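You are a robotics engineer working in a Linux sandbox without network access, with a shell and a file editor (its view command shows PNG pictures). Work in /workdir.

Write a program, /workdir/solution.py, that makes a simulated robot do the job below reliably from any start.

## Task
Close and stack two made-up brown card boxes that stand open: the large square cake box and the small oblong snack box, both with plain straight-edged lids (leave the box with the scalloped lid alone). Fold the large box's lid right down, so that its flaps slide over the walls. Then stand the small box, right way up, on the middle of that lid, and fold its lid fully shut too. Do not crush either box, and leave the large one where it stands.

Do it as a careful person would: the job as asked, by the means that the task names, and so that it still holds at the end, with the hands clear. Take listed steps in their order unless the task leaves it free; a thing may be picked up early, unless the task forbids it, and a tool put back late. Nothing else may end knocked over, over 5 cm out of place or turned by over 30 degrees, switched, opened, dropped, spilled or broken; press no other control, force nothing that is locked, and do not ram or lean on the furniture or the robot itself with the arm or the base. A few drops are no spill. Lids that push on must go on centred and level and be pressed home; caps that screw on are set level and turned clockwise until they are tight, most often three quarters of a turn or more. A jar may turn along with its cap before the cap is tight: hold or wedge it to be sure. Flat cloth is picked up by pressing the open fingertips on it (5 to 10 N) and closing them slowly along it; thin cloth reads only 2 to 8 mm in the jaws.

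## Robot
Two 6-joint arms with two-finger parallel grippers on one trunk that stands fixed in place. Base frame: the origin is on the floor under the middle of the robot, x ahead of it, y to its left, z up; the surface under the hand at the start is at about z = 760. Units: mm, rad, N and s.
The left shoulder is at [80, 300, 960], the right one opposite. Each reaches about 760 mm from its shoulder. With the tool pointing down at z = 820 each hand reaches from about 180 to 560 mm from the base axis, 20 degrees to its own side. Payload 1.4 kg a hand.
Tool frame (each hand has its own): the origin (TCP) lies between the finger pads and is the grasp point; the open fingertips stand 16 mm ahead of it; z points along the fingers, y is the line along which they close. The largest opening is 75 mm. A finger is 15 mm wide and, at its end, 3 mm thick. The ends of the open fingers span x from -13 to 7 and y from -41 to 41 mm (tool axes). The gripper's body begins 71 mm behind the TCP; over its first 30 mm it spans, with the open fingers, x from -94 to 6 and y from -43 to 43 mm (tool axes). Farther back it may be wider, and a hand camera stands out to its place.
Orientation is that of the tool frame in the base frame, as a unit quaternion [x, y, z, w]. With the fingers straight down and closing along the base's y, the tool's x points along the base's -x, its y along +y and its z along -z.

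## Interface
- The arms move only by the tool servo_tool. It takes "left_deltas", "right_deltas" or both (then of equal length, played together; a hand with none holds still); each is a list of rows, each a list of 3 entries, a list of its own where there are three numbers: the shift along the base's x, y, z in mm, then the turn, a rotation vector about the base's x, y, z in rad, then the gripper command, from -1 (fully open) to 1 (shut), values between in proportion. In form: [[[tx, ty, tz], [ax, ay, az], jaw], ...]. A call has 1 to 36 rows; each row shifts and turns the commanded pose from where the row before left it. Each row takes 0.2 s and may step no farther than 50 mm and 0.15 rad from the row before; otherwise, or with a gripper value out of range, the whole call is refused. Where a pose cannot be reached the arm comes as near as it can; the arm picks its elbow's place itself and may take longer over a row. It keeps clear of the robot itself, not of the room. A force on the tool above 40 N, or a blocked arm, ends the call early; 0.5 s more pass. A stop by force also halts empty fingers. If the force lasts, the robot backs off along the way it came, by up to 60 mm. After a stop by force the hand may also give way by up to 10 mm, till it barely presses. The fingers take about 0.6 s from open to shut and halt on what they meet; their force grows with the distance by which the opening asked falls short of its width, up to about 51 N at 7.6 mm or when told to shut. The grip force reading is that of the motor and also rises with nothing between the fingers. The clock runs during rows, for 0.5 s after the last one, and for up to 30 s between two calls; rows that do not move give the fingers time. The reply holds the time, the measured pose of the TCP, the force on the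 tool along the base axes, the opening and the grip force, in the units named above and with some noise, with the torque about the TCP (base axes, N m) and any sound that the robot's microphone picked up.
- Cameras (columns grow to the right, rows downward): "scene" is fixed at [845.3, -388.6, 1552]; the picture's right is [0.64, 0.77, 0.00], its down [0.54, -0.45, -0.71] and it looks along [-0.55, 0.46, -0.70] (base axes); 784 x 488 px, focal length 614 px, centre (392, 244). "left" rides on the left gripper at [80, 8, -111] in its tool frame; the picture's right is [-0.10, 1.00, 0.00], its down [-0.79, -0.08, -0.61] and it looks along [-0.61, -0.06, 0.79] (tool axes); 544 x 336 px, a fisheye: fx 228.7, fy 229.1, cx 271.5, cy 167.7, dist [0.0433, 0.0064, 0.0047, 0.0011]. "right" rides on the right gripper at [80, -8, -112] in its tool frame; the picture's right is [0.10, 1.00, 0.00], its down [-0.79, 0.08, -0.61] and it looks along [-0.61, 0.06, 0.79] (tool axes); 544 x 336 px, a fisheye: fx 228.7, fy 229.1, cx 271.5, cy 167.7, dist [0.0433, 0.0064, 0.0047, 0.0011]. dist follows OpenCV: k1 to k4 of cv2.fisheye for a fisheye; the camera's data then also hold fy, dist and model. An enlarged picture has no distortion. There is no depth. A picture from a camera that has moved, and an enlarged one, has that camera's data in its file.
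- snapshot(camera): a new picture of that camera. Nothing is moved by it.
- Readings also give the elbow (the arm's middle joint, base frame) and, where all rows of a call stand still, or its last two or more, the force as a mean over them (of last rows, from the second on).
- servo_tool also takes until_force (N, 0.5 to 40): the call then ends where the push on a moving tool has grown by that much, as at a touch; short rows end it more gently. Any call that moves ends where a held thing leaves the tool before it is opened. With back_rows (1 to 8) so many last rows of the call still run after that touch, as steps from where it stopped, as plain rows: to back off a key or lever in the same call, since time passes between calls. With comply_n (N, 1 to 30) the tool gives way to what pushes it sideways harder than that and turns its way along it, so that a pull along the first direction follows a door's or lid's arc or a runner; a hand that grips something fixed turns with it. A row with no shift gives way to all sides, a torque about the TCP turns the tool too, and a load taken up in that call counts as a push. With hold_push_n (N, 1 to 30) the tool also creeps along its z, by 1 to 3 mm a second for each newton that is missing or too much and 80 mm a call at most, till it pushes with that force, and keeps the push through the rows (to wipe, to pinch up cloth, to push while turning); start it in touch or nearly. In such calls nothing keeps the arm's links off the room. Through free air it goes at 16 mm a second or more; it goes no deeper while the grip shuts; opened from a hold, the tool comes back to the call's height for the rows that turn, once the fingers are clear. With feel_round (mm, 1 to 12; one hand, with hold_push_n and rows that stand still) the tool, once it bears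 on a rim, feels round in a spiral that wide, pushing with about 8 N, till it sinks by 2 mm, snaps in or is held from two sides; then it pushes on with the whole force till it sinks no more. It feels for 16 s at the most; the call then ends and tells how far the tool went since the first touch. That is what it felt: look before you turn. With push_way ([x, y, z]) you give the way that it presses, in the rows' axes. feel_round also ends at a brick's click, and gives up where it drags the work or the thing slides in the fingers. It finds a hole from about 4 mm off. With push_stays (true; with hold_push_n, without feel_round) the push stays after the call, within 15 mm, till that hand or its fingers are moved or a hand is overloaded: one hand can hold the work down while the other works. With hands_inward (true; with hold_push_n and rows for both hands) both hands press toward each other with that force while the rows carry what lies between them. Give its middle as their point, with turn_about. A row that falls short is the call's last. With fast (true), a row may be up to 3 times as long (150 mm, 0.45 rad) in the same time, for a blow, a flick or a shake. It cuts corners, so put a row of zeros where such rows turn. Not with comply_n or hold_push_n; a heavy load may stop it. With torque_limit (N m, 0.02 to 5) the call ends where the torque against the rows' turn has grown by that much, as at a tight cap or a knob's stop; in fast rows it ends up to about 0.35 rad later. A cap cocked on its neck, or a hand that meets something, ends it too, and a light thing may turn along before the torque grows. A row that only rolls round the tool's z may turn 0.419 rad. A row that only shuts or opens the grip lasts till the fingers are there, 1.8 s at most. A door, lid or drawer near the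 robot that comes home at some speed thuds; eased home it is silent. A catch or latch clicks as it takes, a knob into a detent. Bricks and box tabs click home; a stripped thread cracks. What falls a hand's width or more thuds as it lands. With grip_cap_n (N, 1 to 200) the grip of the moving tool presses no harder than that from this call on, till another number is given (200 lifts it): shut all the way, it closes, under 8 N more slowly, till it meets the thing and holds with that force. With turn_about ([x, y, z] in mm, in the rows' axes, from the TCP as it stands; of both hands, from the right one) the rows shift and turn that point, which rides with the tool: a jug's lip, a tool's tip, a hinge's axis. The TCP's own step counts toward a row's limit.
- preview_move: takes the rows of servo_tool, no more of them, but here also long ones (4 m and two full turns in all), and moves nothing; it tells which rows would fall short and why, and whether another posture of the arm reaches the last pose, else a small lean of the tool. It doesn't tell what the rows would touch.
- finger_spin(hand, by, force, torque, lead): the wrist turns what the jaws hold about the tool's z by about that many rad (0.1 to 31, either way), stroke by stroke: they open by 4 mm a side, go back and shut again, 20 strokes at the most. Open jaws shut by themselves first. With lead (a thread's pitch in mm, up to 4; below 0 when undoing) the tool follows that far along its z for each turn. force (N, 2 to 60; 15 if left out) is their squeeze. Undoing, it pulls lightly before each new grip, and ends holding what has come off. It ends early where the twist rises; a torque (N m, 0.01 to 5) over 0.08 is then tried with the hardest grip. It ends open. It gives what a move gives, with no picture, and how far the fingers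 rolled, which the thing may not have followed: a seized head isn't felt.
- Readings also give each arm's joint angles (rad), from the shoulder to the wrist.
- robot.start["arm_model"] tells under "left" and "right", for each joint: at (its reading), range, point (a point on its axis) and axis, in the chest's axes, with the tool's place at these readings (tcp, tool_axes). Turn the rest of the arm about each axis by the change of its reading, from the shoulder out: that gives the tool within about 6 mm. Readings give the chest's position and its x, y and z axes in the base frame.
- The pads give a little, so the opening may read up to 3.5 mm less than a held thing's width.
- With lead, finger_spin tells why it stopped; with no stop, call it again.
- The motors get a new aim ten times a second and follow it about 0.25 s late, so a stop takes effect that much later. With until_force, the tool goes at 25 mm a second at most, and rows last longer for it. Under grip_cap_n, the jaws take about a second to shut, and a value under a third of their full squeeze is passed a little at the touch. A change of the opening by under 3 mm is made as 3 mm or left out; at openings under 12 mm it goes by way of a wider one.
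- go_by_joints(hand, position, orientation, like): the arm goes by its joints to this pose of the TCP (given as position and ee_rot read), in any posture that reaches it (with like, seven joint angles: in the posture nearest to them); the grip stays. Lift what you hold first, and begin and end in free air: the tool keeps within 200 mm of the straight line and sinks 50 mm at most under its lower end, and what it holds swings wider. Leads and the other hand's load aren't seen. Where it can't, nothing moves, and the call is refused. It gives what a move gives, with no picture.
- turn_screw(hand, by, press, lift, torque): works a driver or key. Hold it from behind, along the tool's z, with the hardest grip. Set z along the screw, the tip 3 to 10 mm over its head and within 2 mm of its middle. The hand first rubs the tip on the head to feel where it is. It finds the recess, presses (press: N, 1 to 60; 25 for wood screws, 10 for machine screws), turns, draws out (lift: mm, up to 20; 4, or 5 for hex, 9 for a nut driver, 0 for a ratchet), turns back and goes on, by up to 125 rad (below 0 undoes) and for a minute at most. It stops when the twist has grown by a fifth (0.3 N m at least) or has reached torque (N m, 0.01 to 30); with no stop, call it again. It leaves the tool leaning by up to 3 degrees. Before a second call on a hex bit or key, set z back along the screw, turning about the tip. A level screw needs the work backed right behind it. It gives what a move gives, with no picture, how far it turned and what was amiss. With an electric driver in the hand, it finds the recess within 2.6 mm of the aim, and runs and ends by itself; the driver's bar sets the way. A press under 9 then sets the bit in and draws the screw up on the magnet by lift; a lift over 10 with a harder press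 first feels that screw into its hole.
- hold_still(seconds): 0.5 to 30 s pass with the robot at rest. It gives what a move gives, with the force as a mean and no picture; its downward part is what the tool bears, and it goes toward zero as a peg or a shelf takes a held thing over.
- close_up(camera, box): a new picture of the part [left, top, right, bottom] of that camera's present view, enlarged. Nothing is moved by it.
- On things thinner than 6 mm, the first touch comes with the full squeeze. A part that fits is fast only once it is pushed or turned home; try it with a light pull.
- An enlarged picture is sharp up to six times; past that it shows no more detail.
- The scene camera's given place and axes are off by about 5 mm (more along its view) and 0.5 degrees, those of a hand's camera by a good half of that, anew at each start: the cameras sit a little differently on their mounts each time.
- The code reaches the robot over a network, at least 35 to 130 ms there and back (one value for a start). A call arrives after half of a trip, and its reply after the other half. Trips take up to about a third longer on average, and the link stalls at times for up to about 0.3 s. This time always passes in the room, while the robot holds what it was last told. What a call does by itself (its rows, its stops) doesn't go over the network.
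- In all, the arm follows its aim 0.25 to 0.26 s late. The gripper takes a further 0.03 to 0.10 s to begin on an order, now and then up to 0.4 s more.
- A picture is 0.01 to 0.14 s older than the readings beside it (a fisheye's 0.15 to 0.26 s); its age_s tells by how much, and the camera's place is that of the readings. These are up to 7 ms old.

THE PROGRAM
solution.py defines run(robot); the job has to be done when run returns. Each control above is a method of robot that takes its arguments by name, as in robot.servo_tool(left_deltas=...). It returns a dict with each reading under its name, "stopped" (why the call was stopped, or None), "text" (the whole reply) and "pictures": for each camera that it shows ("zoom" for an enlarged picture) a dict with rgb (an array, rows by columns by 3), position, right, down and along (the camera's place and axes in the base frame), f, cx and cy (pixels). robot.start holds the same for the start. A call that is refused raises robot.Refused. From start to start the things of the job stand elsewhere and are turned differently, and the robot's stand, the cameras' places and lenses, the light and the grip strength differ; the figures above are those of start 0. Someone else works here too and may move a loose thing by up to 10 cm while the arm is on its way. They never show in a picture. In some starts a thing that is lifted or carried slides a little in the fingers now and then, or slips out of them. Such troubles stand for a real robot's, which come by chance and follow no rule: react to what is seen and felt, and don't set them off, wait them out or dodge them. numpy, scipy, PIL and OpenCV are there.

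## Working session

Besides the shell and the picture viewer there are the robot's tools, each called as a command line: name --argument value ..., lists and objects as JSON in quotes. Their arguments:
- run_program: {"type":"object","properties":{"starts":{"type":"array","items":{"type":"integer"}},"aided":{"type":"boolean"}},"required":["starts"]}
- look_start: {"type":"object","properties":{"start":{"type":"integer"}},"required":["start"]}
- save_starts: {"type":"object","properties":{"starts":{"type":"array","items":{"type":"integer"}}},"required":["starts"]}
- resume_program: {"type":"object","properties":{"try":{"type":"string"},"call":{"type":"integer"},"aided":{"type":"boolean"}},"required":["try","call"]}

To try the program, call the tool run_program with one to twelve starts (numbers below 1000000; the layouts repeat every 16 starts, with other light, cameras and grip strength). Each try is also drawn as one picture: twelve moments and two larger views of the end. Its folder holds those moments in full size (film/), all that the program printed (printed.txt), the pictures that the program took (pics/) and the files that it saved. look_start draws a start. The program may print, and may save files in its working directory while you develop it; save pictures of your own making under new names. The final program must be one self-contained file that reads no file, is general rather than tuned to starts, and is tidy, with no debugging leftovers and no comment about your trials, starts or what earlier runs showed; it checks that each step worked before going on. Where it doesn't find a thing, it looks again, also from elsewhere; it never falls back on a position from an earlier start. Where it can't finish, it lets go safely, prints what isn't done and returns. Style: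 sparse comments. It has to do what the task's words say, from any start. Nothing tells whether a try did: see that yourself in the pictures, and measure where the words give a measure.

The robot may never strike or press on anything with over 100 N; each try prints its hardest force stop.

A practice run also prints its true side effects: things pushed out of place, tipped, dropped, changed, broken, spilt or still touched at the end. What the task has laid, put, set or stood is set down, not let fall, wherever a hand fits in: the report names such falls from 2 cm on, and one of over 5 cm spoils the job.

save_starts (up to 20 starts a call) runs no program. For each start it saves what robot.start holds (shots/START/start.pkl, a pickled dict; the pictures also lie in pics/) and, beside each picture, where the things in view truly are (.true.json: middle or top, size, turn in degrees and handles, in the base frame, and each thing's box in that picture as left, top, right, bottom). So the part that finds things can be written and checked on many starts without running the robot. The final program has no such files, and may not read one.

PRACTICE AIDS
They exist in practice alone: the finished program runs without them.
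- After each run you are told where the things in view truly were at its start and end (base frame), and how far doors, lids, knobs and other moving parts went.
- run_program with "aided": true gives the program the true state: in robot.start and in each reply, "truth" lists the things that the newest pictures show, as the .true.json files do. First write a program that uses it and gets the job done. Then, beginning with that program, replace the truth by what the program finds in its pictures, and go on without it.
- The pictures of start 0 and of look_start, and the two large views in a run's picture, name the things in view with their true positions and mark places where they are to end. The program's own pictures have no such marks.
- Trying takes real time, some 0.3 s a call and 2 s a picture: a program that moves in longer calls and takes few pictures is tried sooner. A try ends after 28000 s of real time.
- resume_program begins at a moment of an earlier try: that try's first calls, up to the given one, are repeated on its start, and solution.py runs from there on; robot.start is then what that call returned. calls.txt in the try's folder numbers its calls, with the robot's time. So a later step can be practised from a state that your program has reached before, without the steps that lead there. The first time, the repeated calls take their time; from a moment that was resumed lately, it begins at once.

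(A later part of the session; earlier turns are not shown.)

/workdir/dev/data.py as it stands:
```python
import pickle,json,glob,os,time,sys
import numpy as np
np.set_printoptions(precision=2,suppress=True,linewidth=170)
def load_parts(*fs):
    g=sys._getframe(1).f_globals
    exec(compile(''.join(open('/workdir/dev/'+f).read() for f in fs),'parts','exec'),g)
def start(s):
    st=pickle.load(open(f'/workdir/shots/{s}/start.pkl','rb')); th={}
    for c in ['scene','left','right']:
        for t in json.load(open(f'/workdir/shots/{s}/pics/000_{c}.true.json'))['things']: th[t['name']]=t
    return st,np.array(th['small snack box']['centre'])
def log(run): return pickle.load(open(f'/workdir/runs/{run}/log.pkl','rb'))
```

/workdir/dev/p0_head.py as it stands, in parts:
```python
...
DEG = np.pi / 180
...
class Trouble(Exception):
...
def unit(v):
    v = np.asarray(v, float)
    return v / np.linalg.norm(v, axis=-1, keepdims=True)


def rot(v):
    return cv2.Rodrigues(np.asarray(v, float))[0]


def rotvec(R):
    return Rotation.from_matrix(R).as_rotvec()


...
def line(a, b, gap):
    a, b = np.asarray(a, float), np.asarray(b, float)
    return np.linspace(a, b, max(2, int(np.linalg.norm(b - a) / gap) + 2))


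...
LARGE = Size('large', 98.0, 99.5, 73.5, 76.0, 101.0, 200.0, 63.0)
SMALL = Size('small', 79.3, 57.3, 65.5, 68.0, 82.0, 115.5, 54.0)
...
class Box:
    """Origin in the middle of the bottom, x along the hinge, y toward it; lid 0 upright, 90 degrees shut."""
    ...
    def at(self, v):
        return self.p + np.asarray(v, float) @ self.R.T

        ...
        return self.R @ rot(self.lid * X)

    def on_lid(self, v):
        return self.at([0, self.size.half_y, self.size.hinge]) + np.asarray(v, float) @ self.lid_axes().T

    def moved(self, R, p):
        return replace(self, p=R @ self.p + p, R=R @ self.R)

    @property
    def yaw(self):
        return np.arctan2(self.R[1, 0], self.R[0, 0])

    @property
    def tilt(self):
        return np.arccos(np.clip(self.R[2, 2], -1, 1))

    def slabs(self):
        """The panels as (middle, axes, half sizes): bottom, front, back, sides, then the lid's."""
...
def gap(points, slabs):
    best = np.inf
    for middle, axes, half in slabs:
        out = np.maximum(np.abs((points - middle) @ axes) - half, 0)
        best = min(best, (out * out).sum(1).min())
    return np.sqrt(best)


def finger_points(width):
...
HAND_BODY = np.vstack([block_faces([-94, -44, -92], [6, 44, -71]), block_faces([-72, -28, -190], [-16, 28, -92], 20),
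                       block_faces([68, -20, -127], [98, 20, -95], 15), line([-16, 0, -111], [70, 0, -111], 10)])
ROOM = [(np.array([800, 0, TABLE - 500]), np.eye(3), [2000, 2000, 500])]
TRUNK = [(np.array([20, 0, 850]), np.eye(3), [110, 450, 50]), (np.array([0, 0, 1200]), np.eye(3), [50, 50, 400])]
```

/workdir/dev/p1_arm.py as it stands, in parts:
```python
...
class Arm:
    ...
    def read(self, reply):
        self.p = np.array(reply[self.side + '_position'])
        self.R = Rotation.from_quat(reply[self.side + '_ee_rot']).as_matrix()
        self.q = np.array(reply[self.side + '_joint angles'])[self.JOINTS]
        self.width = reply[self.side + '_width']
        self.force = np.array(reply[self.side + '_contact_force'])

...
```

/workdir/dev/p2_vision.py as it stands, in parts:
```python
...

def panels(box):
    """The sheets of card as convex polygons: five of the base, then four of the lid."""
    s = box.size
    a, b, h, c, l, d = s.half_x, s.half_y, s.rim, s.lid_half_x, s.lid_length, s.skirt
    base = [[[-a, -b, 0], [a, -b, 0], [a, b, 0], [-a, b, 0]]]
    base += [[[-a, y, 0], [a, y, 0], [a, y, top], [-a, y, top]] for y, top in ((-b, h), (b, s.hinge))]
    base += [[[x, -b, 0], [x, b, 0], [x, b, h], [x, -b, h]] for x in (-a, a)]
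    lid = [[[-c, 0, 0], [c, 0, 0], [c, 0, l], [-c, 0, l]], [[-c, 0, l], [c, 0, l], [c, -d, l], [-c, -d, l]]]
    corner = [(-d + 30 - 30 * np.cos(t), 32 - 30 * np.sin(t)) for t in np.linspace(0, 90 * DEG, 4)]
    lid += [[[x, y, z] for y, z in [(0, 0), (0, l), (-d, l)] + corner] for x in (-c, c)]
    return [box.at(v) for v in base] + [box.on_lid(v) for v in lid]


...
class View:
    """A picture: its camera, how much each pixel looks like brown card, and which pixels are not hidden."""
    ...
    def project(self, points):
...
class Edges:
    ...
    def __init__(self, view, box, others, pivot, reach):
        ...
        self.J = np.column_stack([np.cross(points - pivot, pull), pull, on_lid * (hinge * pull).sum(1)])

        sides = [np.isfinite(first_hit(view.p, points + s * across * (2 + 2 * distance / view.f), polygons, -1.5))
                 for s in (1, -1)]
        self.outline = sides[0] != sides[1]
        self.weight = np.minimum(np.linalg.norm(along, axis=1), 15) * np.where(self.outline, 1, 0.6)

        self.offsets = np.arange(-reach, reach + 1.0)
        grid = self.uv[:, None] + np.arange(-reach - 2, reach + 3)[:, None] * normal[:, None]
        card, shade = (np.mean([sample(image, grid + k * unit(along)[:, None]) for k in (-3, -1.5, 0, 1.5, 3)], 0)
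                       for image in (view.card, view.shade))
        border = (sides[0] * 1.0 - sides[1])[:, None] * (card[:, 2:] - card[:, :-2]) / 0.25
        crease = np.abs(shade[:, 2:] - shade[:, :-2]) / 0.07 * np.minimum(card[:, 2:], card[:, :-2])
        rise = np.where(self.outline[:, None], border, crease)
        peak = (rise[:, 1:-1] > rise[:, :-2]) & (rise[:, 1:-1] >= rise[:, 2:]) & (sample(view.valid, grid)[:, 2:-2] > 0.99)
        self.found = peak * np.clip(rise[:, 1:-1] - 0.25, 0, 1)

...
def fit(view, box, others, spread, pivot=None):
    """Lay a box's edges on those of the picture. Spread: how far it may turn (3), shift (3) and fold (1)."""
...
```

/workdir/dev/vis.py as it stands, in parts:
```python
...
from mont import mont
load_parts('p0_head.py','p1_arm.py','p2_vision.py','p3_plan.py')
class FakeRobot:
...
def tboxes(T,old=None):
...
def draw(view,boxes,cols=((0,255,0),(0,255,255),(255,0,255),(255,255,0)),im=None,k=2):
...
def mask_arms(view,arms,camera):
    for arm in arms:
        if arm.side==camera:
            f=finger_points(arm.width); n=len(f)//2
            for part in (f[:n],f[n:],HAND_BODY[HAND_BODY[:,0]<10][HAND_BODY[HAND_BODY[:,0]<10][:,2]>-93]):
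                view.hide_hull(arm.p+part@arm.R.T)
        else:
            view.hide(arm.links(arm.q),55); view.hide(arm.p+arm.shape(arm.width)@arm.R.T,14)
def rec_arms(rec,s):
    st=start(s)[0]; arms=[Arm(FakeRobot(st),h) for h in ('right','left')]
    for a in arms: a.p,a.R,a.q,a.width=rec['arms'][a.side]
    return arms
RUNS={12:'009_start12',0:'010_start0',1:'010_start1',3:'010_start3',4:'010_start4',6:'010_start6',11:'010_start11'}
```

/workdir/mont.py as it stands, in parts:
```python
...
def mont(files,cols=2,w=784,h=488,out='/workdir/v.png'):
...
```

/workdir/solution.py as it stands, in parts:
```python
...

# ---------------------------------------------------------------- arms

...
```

```bash
cd /workdir/dev; cat > v4.py <<'E'
from vis import *
ims=[]
for s,run in RUNS.items():
    st=start(s)[0]; B={}; e=None
    for rec in log(run):
        B=tboxes(rec['T'],B)
        if rec['camera']=='scene': continue
        arms=rec_arms(rec,s); arm=[a for a in arms if a.side==rec['camera']][0]
        if rec['tag'] not in ('standoff','gripped','lifted','over','released'): continue
        g=View(st['pictures'][rec['camera']]).grey
        v=View(rec['cam'],g); mask_arms(v,arms,rec['camera'])
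        S,L=B['small'],B['large']
        if e is None: dR,e=np.eye(3),np.zeros(3); sp=[4*DEG]*3+[15]*3+[2*DEG]
        else: sp=[2*DEG]*3+[5]*3+[1.5*DEG]
        app=lambda b: b.moved(dR.T,arm.p-dR.T@(arm.p+e))
        f=fit(v,app(S),[app(L)],sp,arm.p)
        dR2=S.R@f.box.R.T; e2=S.p-(dR2@(f.box.p-arm.p)+arm.p)
        print(s,rec['tag'],'o%.2f c%.2f sh%d'%(f.outline,f.creases,f.shown),'dR',(rotvec(dR2)/DEG).round(1),'e',e2.round(1),'lid %.1f'%((f.box.lid-S.lid)/DEG),'grip',((arm.p-f.box.p)@f.box.R).round(1), 'S-L',(S.p-L.p).round(),'tilt %.1f'%(S.tilt/DEG))
        if rec['tag']=='standoff': dR,e=dR2,e2
        else: ims.append(draw(v,[f.box,L.moved(dR2.T,f.box.p-dR2.T@S.p)]))
mont(ims,4,480,296)
E
python3 v4.py | sed 's/  */ /g'
```

```text
12 standoff o0.92 c0.82 sh1068 dR [ 2.2 -3.8 0.3] e [-16.1 4.2 13.9] lid -0.9 grip [-92.5 -70.9 122.9] S-L [-22. 243. -3.] tilt 0.0
12 gripped o0.77 c0.77 sh814 dR [ 1.3 -3.8 0.1] e [-12.2 4.2 13.8] lid -2.1 grip [ -7.7 -58. 52.3] S-L [-22. 249. -2.] tilt 0.0
12 lifted o0.77 c0.77 sh766 dR [ 2. -4.3 0.2] e [-12. 5.7 9.7] lid -1.4 grip [ -6.7 -57.5 51.4] S-L [-26. 248. 82.] tilt 1.1
12 over o0.62 c0.80 sh729 dR [ 1.3 -4.4 0.5] e [-10.8 -0.8 11.9] lid -1.4 grip [ -7.6 -58.7 52.7] S-L [ 2. 4. 102.] tilt 0.6
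12 released o0.86 c0.86 sh939 dR [-1.5 -4.4 -0.1] e [-13.8 -0.9 17.6] lid -0.9 grip [-83.6 -72.4 127.7] S-L [ 2. 0. 76.] tilt 0.0
0 standoff o0.92 c0.84 sh1088 dR [-1.7 -1.3 0.6] e [-5.6 -1.2 1.2] lid -0.8 grip [-82.8 -75.9 110.3] S-L [-22. 245. -3.] tilt 0.0
0 gripped o0.92 c0.94 sh468 dR [-1.9 -0.8 0.6] e [-1.8 -2. 0.8] lid -0.5 grip [ 3.1 -57. 39.3] S-L [-22. 245. -3.] tilt 0.0
0 lifted o0.96 c0.84 sh465 dR [-2.4 -0.9 0.9] e [-3.6 -1.5 0.7] lid -1.2 grip [ 2.9 -57.5 40. ] S-L [-29. 240. 77.] tilt 3.9
0 over o0.83 c0.92 sh368 dR [-2. -0.2 1. ] e [-3.6 1. 3. ] lid -0.5 grip [ 2.8 -57.2 39.7] S-L [ -4. -0. 100.] tilt 3.1
0 released o0.89 c0.85 sh876 dR [-2.9 -1.5 -0.3] e [-5.1 -0.7 5.1] lid -1.2 grip [-75.5 -75.2 111.5] S-L [ 0. -1. 76.] tilt 0.0
1 standoff o0.90 c0.81 sh1065 dR [ 0.8 -1.7 -0.9] e [-5.3 1.9 1.9] lid -1.1 grip [-96.5 -71. 108.4] S-L [-24. 247. -3.] tilt 0.0
1 gripped o0.93 c0.79 sh438 dR [ 0.1 -1.5 -0.9] e [ 0.5 -0.5 1.3] lid 0.1 grip [ 3.6 -58.2 49.6] S-L [-23. 248. -2.] tilt 0.0
1 lifted o0.97 c0.77 sh438 dR [ 0.2 -1.5 -0.7] e [-0.9 1.3 -0.4] lid -0.5 grip [ 3.2 -58. 48.7] S-L [-27. 246. 76.] tilt 2.0
1 over o0.95 c0.80 sh358 dR [ 0.6 -2. -0.7] e [-1.1 0.3 4.2] lid -0.2 grip [ 2.8 -58.8 49.2] S-L [ -1. 1. 107.] tilt 1.1
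1 released o0.82 c0.87 sh869 dR [-0.5 -2.5 -1.5] e [-2.5 0.5 8.2] lid -0.6 grip [-87.8 -66.4 117.8] S-L [ 1. -4. 76.] tilt 0.0
3 standoff o0.91 c0.81 sh1071 dR [-2.8 -3.7 2.8] e [-7. -1.1 7.2] lid -1.4 grip [-83. -74.9 117. ] S-L [-22. 243. -3.] tilt 0.0
3 gripped o0.88 c0.84 sh502 dR [-2.2 -2.6 2.8] e [-2.3 -0.8 5.1] lid -0.8 grip [ 0.9 -58.8 46.1] S-L [-24. 247. -3.] tilt 0.0
3 lifted o0.94 c0.88 sh519 dR [-3.5 -2.6 3.2] e [-3.8 -0.7 7.4] lid -1.2 grip [ 0.2 -60.4 45.5] S-L [-30. 240. 83.] tilt 5.2
3 over o0.88 c0.83 sh433 dR [-3.9 -2.5 3.1] e [-1.8 -2.8 9.8] lid -0.8 grip [ 0. -61.1 45.7] S-L [ -1. -2. 102.] tilt 5.0
3 released o0.88 c0.79 sh919 dR [-5. -3.9 1.9] e [-5.9 -4.1 10.8] lid -1.6 grip [-84.8 -73.4 119.1] S-L [ 2. -1. 76.] tilt 0.0
4 standoff o0.94 c0.87 sh1010 dR [-1.5 -0.6 -0.4] e [-11.8 -4.4 -4.7] lid -1.4 grip [-103.7 -78.1 101.1] S-L [-20. 244. -3.] tilt 0.0
4 gripped o0.90 c0.54 sh582 dR [-1.9 1.5 0.1] e [-7.1 -5.9 -5.6] lid -0.8 grip [ -7.6 -58.9 35.5] S-L [-19. 237. -3.] tilt 0.0
4 lifted o0.88 c0.82 sh559 dR [-2. 0.7 0.4] e [-7. -5. -5.9] lid -0.6 grip [ -5.8 -59.2 35.2] S-L [-24. 232. 74.] tilt 3.9
4 over o0.82 c0.79 sh483 dR [-2. 2. 0.9] e [-7.2 0.8 -3.7] lid -0.5 grip [ -5.1 -57.5 35.1] S-L [ -1. -4. 103.] tilt 3.5
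4 released o0.90 c0.88 sh807 dR [-2. -0.1 -1.1] e [-10.4 -2.7 -1.5] lid -1.2 grip [-96.4 -76.2 97.4] S-L [-0. -6. 76.] tilt 0.0
6 standoff o0.88 c0.86 sh1117 dR [ 0.5 3.6 -1.9] e [ -6.5 -12. -15.2] lid -1.5 grip [-81.6 -86.3 94.7] S-L [-21. 243. -3.] tilt 0.0
6 gripped o0.94 c0.90 sh428 dR [ 0.4 3.2 -2.4] e [ -1.7 -15.7 -14.8] lid -0.4 grip [ -5.5 -96.8 18. ] S-L [-13. 264. -3.] tilt 0.0
6 lifted o0.74 c0.80 sh1080 dR [ 0.2 3.2 -1.9] e [ -2.5 -14.6 -15.1] lid -1.2 grip [ -9. -98.2 104. ] S-L [-13. 264. -3.] tilt 0.0
6 over o0.88 c0.81 sh450 dR [ 2.9 2.5 -2.9] e [ -8.9 -4.1 -13.6] lid -0.1 grip [ 24.3 -328. 127.1] S-L [-13. 264. -3.] tilt 0.0
6 released o0.20 c0.31 sh770 dR [ 1. 4. -1.4] e [ -8. -9.4 -14.5] lid 0.5 grip [ -50.4 -355.6 163.8] S-L [-13. 264. -3.] tilt 0.0
11 standoff o0.90 c0.83 sh1093 dR [-0.2 -0.3 0.8] e [-5.2 -1.8 -1. ] lid -1.3 grip [-82.7 -77.9 106.5] S-L [-20. 243. -3.] tilt 0.0
11 gripped o0.78 c0.84 sh521 dR [ 0. -0. 0.9] e [ 0.5 -2.8 -3. ] lid -0.7 grip [ -0.6 -55.7 32.4] S-L [-20. 237. -3.] tilt 0.0
11 lifted o0.86 c0.88 sh512 dR [-0.4 0.7 0.9] e [-1.1 -1.3 -3.8] lid -1.2 grip [ -1.1 -55.7 32.3] S-L [-25. 234. 84.] tilt 2.0
11 over o0.65 c0.81 sh533 dR [ 0.7 -0.3 2.2] e [-2.1 1.6 -0.7] lid 0.7 grip [ 0.1 -55.4 39.3] S-L [-2. 0. 97.] tilt 1.1
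11 released o0.86 c0.80 sh792 dR [-0.7 -1.2 -0.1] e [-6.5 1.6 4.8] lid -1.5 grip [-91.1 -74.3 103.6] S-L [ 3. -3. 76.] tilt 0.0
```

View /workdir/v.png

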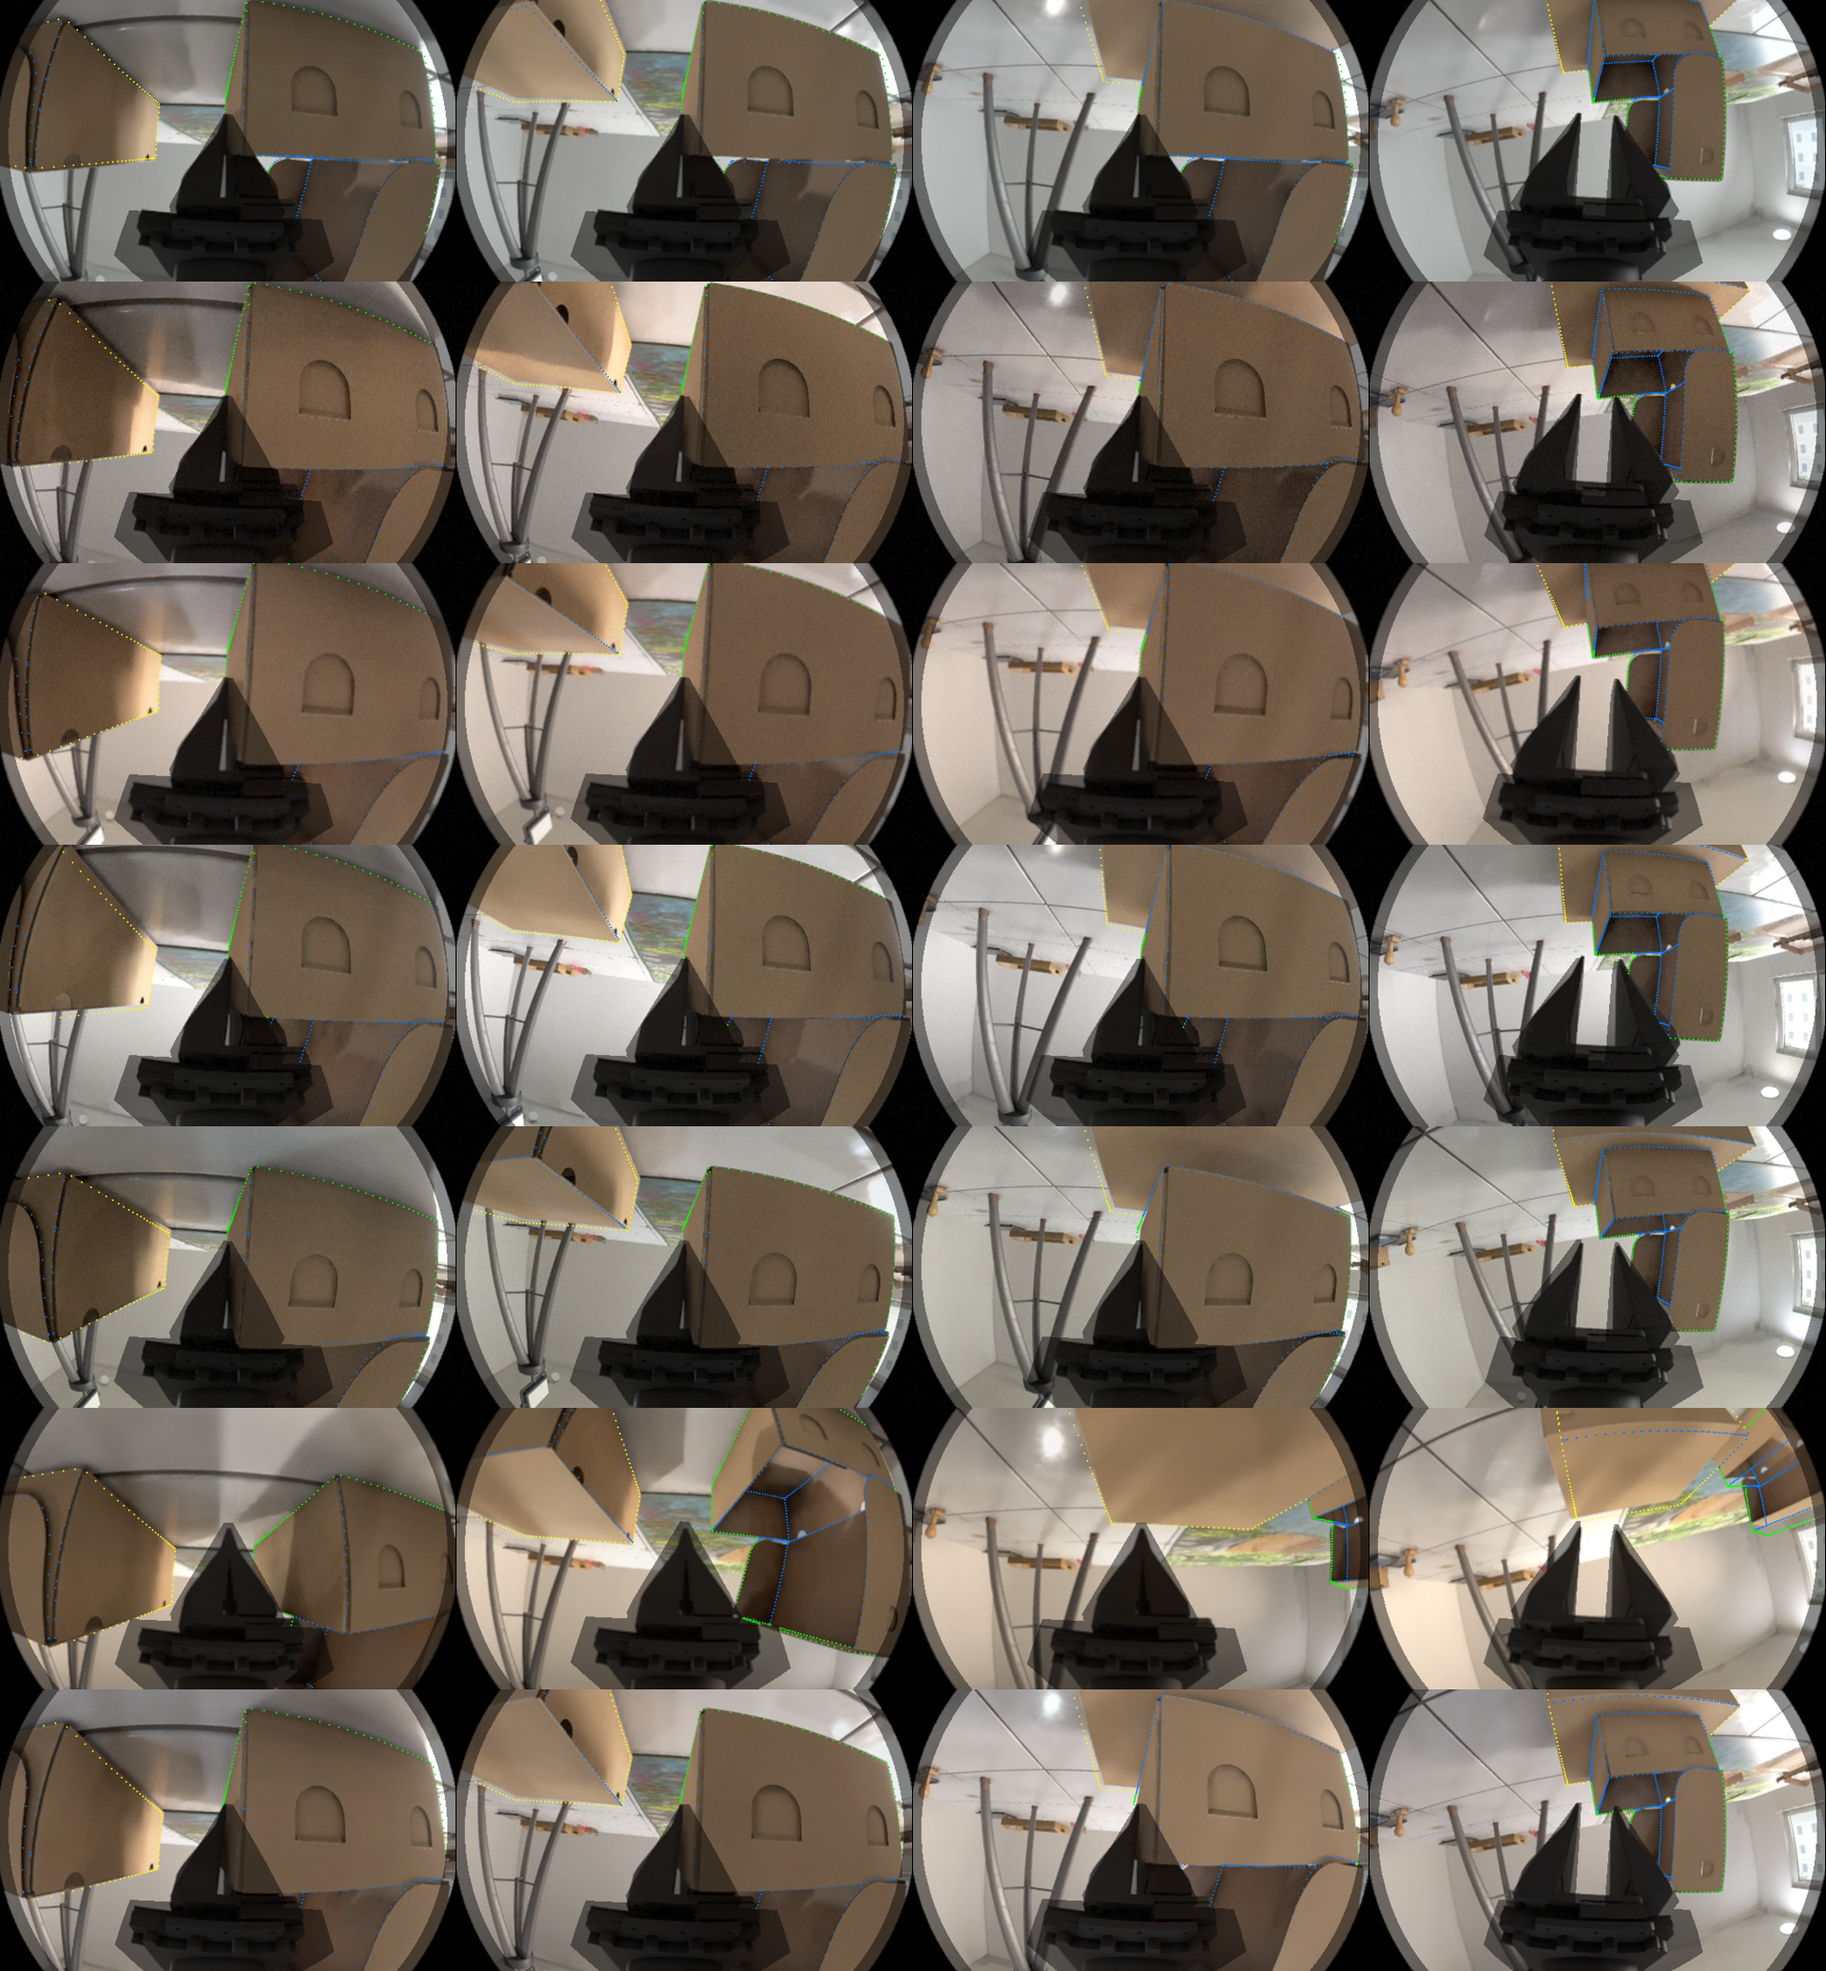

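```bash
cd /workdir/dev; python3 - <<'E'
s=open('p2_vision.py').read()
s=s.replace("""        grid = self.uv[:, None] + np.arange(-reach - 2, reach + 3)[:, None] * normal[:, None]
""","""        inward = sides[0] * 1.0 - sides[1]
        grid = self.uv[:, None] + (np.arange(-reach - 2, reach + 3) + GLARE * inward[:, None])[..., None] * normal[:, None]
""").replace("border = (sides[0] * 1.0 - sides[1])[:, None] *","border = inward[:, None] *")
s=s.replace("""def panels(box):""","""GLARE = 0.8  # pixels by which a bright background eats into an outline


def panels(box):""",1)
open('p2_vision.py','w').write(s)
E
cat > v5.py <<'E'
import vis
from vis import *
for G in (0,0.6,1.0,1.4):
    vis.GLARE=G; D=[];LID=[];Q=[]
    for s,run in RUNS.items():
        st=start(s)[0]; B={}; es={}
        for rec in log(run):
            B=tboxes(rec['T'],B)
            if rec['camera']=='scene' or rec['tag'] not in ('prepick','standoff','gripped'): continue
            arms=rec_arms(rec,s); arm=[a for a in arms if a.side==rec['camera']][0]
            v=View(rec['cam'],View(st['pictures'][rec['camera']]).grey); mask_arms(v,arms,rec['camera'])
            S,L=B['small'],B['large']
            if not es: dR,e=np.eye(3),np.zeros(3); sp=[4*DEG]*3+[15]*3+[2*DEG]
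            else: sp=[2*DEG]*3+[5]*3+[1.5*DEG]
            app=lambda b: b.moved(dR.T,arm.p-dR.T@(arm.p+e))
            f=fit(v,app(S),[app(L)],sp,arm.p)
            dR=S.R@f.box.R.T; e=S.p-(dR@(f.box.p-arm.p)+arm.p); es[rec['tag']]=np.r_[e,rotvec(dR)/DEG]
            if rec['tag']=='standoff':
                LID.append((f.box.lid-S.lid)/DEG); Q.append((f.outline,f.creases))
                g=fit(v,L.moved(dR.T,arm.p-dR.T@(arm.p+e)),[f.box],[1*DEG]*3+[8]*3+[1*DEG],arm.p)
                es['L']=dR@(g.box.p-arm.p)+arm.p+e-L.p
        D.append(np.r_[es['gripped']-es['standoff'],es['L']])
    zs=[]
    for s in range(0,24):
        st,c=start(s); v=View(st['pictures']['scene']); mask_arms(v,[Arm(FakeRobot(st),h) for h in ('right','left')],'scene')
        T=[Box(LARGE,c+[20,-240,2],np.eye(3),34.4*DEG),Box(SMALL,c,np.eye(3),14*DEG)]
        fs=[fit(v,T[i],[T[1-i]],[DEG,DEG,4*DEG,10,10,10,4*DEG]) for i in (0,1)]
        zs.append([f.box.p[2]-t.p[2] for f,t in zip(fs,T)]+[f.outline for f in fs])
    print(G,np.mean(D,0).round(1),np.std(D,0).round(1),'lid',np.mean(LID).round(2),np.mean(Q,0),'scene z',np.mean(zs,0),np.std(zs,0)[:2])
E
python3 v5.py
cat > v6.py <<'E'
from vis import *
ims=[]; rng=np.random.default_rng(1)
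for s,run in RUNS.items():
    st=start(s)[0]; B={}
    for rec in log(run):
        B=tboxes(rec['T'],B)
        if rec['camera']!='scene' or rec['tag'] not in ('placed','end'): continue
        arms=rec_arms(rec,s); v=View(rec['cam']); mask_arms(v,arms,'scene')
        S,L=B['small'],B['large']
        S0=replace(S,p=S.p+np.r_[rng.normal(size=2)*8,0],lid=S.lid-3*DEG)
        g=fit(v,replace(L,lid=87*DEG),[S0],[DEG,DEG,3*DEG,10,10,5,4*DEG]); d=g.box.p-L.p
        f=fit(v,replace(S0,p=S0.p+d),[g.box],[DEG,DEG,5*DEG,12,12,2,5*DEG])
        print(s,rec['tag'],'L o%.2f c%.2f sh%d lid %.1f'%(g.outline,g.creases,g.shown,g.box.lid/DEG),'S o%.2f c%.2f sh%d lid %.1f/%.1f'%(f.outline,f.creases,f.shown,f.box.lid/DEG,S.lid/DEG),(f.box.p-S.p-d).round(1),(S.p-L.p).round())
        im=draw(v,[f.box,g.box],k=3); u=(v.project(L.at([0,0,70]))*3).astype(int); r=int(3*170*v.f/np.linalg.norm(L.p-v.p))
        ims.append(im[max(0,u[1]-r):u[1]+r,max(0,u[0]-r):u[0]+r])
mont(ims,5,380,380)
E
python3 v6.py
```

```text
0 [ 5.  -1.2 -0.7 -0.1  0.4  0.2 -1.2  1.2 -2.2] [0.9 1.3 0.8 0.6 0.6 0.5 0.7 0.9 0.7] lid -1.12 [0.91 0.83] scene z [-2.76 -6.54  0.89  0.94] [5.4  6.45]
0.6 [ 3.8 -1.1 -0.1 -0.3  0.2  0.1 -0.2  2.9 -3. ] [0.9 1.3 0.8 0.5 0.4 0.3 0.8 1.  0.6] lid -0.7 [0.91 0.83] scene z [ 1.18 -0.88  0.89  0.93] [5.89 6.82]
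1.0 [ 3.1 -1.1  0.4 -0.3  0.1  0.1  0.5  4.1 -3.8] [0.8 1.3 0.8 0.5 0.4 0.3 0.8 0.9 0.7] lid -0.39 [0.91 0.82] scene z [4.22 2.95 0.87 0.92] [6.2  6.71]
1.4 [ 2.5 -0.9  0.7 -0.5 -0.1  0.1  0.9  5.1 -4.3] [0.7 1.4 0.8 0.6 0.6 0.3 0.8 0.9 0.9] lid -0.14 [0.91 0.81] scene z [7.05 6.71 0.87 0.9 ] [6.48 6.48]
12 placed L o0.93 c0.84 sh1150 lid 89.9 S o0.92 c0.78 sh981 lid 14.4/14.1 [-1.4 -2.3  0.3] [ 2.  0. 76.]
12 end L o0.93 c0.85 sh1054 lid 90.0 S o0.95 c0.80 sh790 lid 91.0/90.1 [ 0.6 -1.9  1.6] [ 2. -2. 76.]
0 placed L o0.90 c0.77 sh867 lid 89.4 S o0.95 c0.78 sh930 lid 14.7/14.6 [-1.3  0.5 -0. ] [ 0. -1. 76.]
0 end L o0.91 c0.82 sh1122 lid 89.9 S o0.88 c0.81 sh915 lid 91.0/90.1 [-1.6 -1.9  1.1] [  4. -11.  75.]
1 placed L o0.93 c0.90 sh1221 lid 90.2 S o0.92 c0.80 sh1007 lid 14.0/14.0 [-1.  -0.8 -0.6] [ 1. -4. 76.]
1 end L o0.95 c0.88 sh1178 lid 90.3 S o0.85 c0.85 sh772 lid 91.0/90.1 [ 0.4 -0.2  0.9] [  2. -13.  75.]
3 placed L o0.94 c0.80 sh1449 lid 89.9 S o0.79 c0.83 sh969 lid 13.9/14.2 [1.2 0.6 0. ] [ 2. -1. 76.]
3 end L o0.94 c0.81 sh1464 lid 89.8 S o0.76 c0.80 sh867 lid 91.0/90.1 [ 0.   0.7 -0.1] [ 2. -3. 76.]
4 placed L o0.92 c0.81 sh933 lid 89.4 S o0.87 c0.84 sh882 lid 16.0/15.5 [-2.2 -0.7 -0.5] [-0. -6. 76.]
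4 end L o0.91 c0.81 sh1035 lid 89.7 S o0.91 c0.75 sh894 lid 91.0/90.1 [-0.6 -1.4  1.8] [  3. -25.  75.]
6 placed L o0.90 c0.84 sh1652 lid 91.0 S o0.94 c0.80 sh1233 lid 16.5/16.1 [-2.  -2.8 -1.4] [-13. 264.  -3.]
6 end L o0.89 c0.87 sh1586 lid 90.5 S o0.88 c0.78 sh1014 lid 89.2/90.1 [-1.5 -3.2  0.4] [-15. 262.  -3.]
11 placed L o0.95 c0.75 sh1058 lid 89.2 S o0.76 c0.84 sh894 lid 16.7/16.1 [-2.7 -0.4  0.4] [ 3. -3. 76.]
11 end L o0.96 c0.77 sh1020 lid 89.5 S o0.93 c0.73 sh695 lid 91.0/90.1 [-2.3 -3.2  0.5] [  5. -12.  75.]
```

View /workdir/v.png

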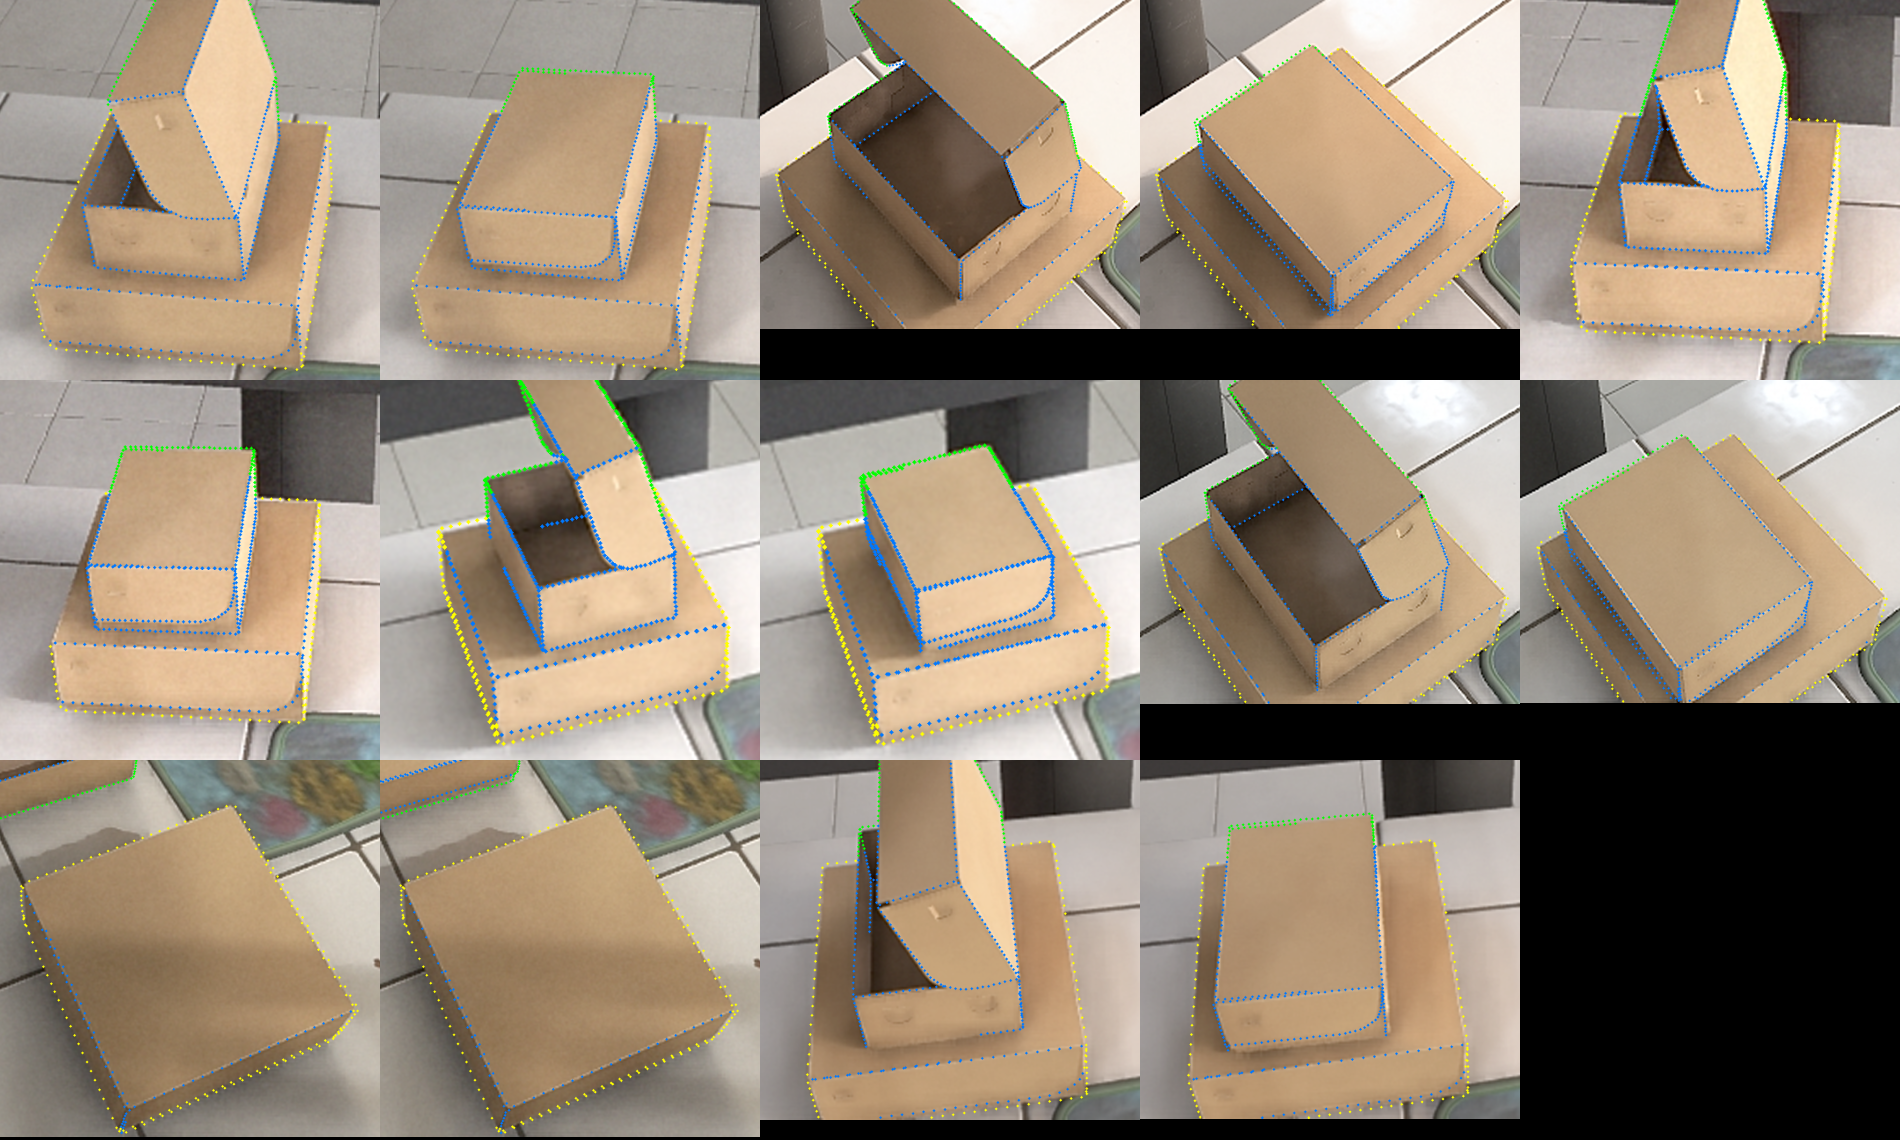

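```bash
cd /workdir/dev; cp p1_arm.py old_p1_arm.py; cp p3_plan.py old_p3_plan.py; cp p0_head.py old_p0_head.py
python3 - <<'E'
s=open('p0_head.py').read()
i=s.index('# ---------------------------------------------------------------- arms')
open('p0_head.py','w').write(s[:i].rstrip()+'\n') if False else None
E
grep -n "class Arm" p0_head.py p1_arm.py; head -3 p1_arm.py; tail -3 p0_head.py
cat > p1_arm.py <<'E'


# ---------------------------------------------------------------- arms

class Arm:
    """Poses are the readings plus the offset and twist that the hand's camera has shown them to lack."""
    JOINTS = [0, 1, 3, 4, 5, 6]

    def __init__(self, robot, side):
        self.robot, self.side = robot, side
        self.out = 1 if side == 'left' else -1
        model, chest = robot.start['arm_model'][side], np.array(robot.start['chest position'])
        self.q0 = np.array(model['at'])[self.JOINTS]
        self.lo, self.hi = np.array(model['range'])[self.JOINTS].T
        self.points = np.array(model['point'])[self.JOINTS] + chest
        self.axes = unit(np.array(model['axis'])[self.JOINTS])
        self.tcp = np.array(model['tcp']) + chest
        self.tool = Rotation.from_matrix(np.array(model['tool_axes']).T).as_matrix()
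        self.offset, self.twist = np.zeros(3), np.eye(3)
        self.read(robot.start)
        self.opening = self.width

    def read(self, reply):
        self.p = np.array(reply[self.side + '_position']) + self.offset
        self.R = self.twist @ Rotation.from_quat(reply[self.side + '_ee_rot']).as_matrix()
        self.q = np.array(reply[self.side + '_joint angles'])[self.JOINTS]
        self.width = reply[self.side + '_width']

    def correct(self, shift, turn):
        self.offset, self.twist = self.offset + shift, turn @ self.twist
        self.p, self.R = self.p + shift, turn @ self.R

    def chain(self, q):
        R, t = np.eye(3), self.offset
        points, axes = np.empty((6, 3)), np.empty((6, 3))
        for i, (p, a, d) in enumerate(zip(self.points, self.axes, q - self.q0)):
            points[i], axes[i] = R @ p + t, R @ a
            R = R @ rot(a * d)
            t = points[i] - R @ p
        return R @ self.tcp + t, self.twist @ R @ self.tool, points, axes

    def solve(self, p, R, q=None):
        """Joint angles for a pose, or None where it is out of reach."""
        q, last = self.q0 if q is None else q, np.inf
        for step in range(30):
            here, now, points, axes = self.chain(q)
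            miss = np.r_[p - here, 200 * cv2.Rodrigues(R @ now.T)[0][:, 0]]
            size = np.linalg.norm(miss)
            if size < 0.5:
                return q
            if step > 6 and size > 0.97 * last:
                break
            J = np.vstack([np.cross(axes, here - points).T, 200 * axes.T])
            dq = np.linalg.solve(J.T @ J + 100 * np.eye(6), J.T @ miss)
            q, last = np.clip(q + dq / max(1, np.abs(dq).max() / 0.5), self.lo, self.hi), size
        return None

    def spare(self, q):
        """How far the joints are from their ends, and the elbow from being stretched."""
        return min(np.minimum(q - self.lo, self.hi - q).min(), 0.6 * (q[2] - 0.4))

    def follow(self, poses):
        qs = []
        for p, R in poses:
            q = self.solve(p, R, qs[-1] if qs else None)
            if q is None:
                return None
            qs.append(q)
        return qs

    def links(self, q):
        points = self.chain(q)[2]
        return np.vstack([line(points[i], points[i + 1], 30) for i in range(1, 5)])

    def as_slabs(self):
        hand = self.p + self.R @ [0, 0, -70], self.R, [95, 50, 90]
        return [hand] + [(p, np.eye(3), [40, 40, 40]) for p in self.links(self.q)[::2]]

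    def room(self, q, slabs, shape):
        p, R = self.chain(q)[:2]
        return min(gap(p + shape @ R.T, slabs), gap(self.links(q)[6:], slabs) - 48)

    def play(self, rows, **options):
        jaw = float(np.clip(1 - self.opening / 37.5, -1, 1))
        rows = [[shift.tolist(), (turn @ self.twist).tolist(), jaw] for shift, turn in rows]
        for i in range(0, len(rows), 36):
            reply = self.robot.servo_tool(**{self.side + '_deltas': rows[i:i + 36]}, **options)
            self.read(reply)
            if reply.get('heard') or reply['stopped']: say('!!', reply['t'], reply.get('heard'), reply['stopped'])  # DEV
            if reply['stopped']:
                raise Trouble('the %s arm was stopped (%s)' % (self.side, reply['stopped']))

    def move(self, poses, step):
        rows = []
        for (p0, R0), (p, R) in zip([(self.p, self.R)] + poses, poses):
            shift, turn = p - p0, rotvec(R @ R0.T)
            n = int(max(np.linalg.norm(shift) / step, np.linalg.norm(turn) / min(0.13, step / 150))) + 1
            rows += [(shift / n, turn / n)] * n
        self.play(rows)

    def shift(self, by, step):
        self.move([(self.p + by, self.R)], step)

    def settle(self, p, R, close=2.5):
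        """The soft joints come to rest off their aim: aim off until the readings agree."""
        for _ in range(3):
            shift, turn = p - self.p, rotvec(R @ self.R.T)
            if np.linalg.norm(shift) < close and np.linalg.norm(turn) < 0.03:
                break
            shift /= max(1, np.linalg.norm(shift) / 12)
            turn /= max(1, np.linalg.norm(turn) / 0.05)
            self.move([(self.p + shift, rot(0.7 * turn) @ self.R)], 8)

    def set_jaws(self, opening, **options):
        self.opening = opening
        self.play([(np.zeros(3), np.zeros(3))] * 4, **options)

    def travel(self, q, slabs):
        """Go to joint angles q through free air, by way of other postures where the direct way is blocked."""
        shape, slabs = hand_points(self.opening)[::2], slabs + ROOM + TRUNK
        ends = [self.q, q]
        need = min(45, *(self.room(e, slabs, shape) - 4 for e in ends))

        def stepped(e):
            p, R = self.chain(e)[:2]
            ways = [60 * Z, 120 * Z, 200 * Z, -80 * R[:, 2], 100 * Z - 80 * R[:, 2], 100 * Z - 120 * X, -150 * X,
                    160 * Z - 160 * X, 80 * self.out * Y]
            return [v for v in (self.solve(p + w, R, e) for w in ways) if v is not None]

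        known = {}

        def free(a, b):
            key = a.tobytes() + b.tobytes()
            if key not in known:
                known[key] = all(self.room(v, slabs, shape) >= need for v in line(a, b, 0.07))
            return known[key]

        routes = [ends]
        if not free(*ends):
            first, last = stepped(self.q), stepped(q)
            high = [np.array([(self.q[0] + q[0]) / 2, lean, 1.3, 0.7, 1.57, 0]) for lean in (-0.3, 0.1)]
            routes = [[self.q, *via, q] for via in itertools.chain(
                zip(first + last + high), itertools.product(first, last), itertools.product(first, high, last))]
            routes.sort(key=lambda r: np.linalg.norm(np.diff(r, axis=0), axis=1).sum())
        for route in routes:
            legs = list(zip(route, route[1:]))
            if all(free(a, b) for a, b in legs):
                return self.move([self.chain(v)[:2] for a, b in legs for v in line(a, b, 0.075)[1:]], 45)
        raise Trouble('no free way for the %s arm' % self.side)
E
python3 - <<'E'
s=open('/workdir/dev/p0_head.py').read()
s=s.replace('''ROOM = [''','''ROOM = [''')
s=s.rstrip()+'''


def hand_points(width):
    return np.vstack([finger_points(width), HAND_BODY])
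'''
s=s.replace('''    @property
    def yaw(self):''','''    def shifted(self, by):
        return replace(self, p=self.p + by)

    @property
    def yaw(self):''')
open('/workdir/dev/p0_head.py','w').write(s)
E
tail -12 p0_head.py
```

```text
p1_arm.py:5:class Arm:


# ---------------------------------------------------------------- arms
                       block_faces([68, -20, -127], [98, 20, -95], 15), line([-16, 0, -111], [70, 0, -111], 10)])
ROOM = [(np.array([800, 0, TABLE - 500]), np.eye(3), [2000, 2000, 500])]
TRUNK = [(np.array([20, 0, 850]), np.eye(3), [110, 450, 50]), (np.array([0, 0, 1200]), np.eye(3), [50, 50, 400])]
                     for h, b, k in zip(z, back, thick) for t in (0, k)])
    return np.vstack([one, one * [1, -1, 1]])


HAND_BODY = np.vstack([block_faces([-94, -44, -92], [6, 44, -71]), block_faces([-72, -28, -190], [-16, 28, -92], 20),
                       block_faces([68, -20, -127], [98, 20, -95], 15), line([-16, 0, -111], [70, 0, -111], 10)])
ROOM = [(np.array([800, 0, TABLE - 500]), np.eye(3), [2000, 2000, 500])]
TRUNK = [(np.array([20, 0, 850]), np.eye(3), [110, 450, 50]), (np.array([0, 0, 1200]), np.eye(3), [50, 50, 400])]


def hand_points(width):
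    return np.vstack([finger_points(width), HAND_BODY])Traceback (most recent call last):
  File "<stdin>", line 2, in <module>
ValueError: substring not found
```

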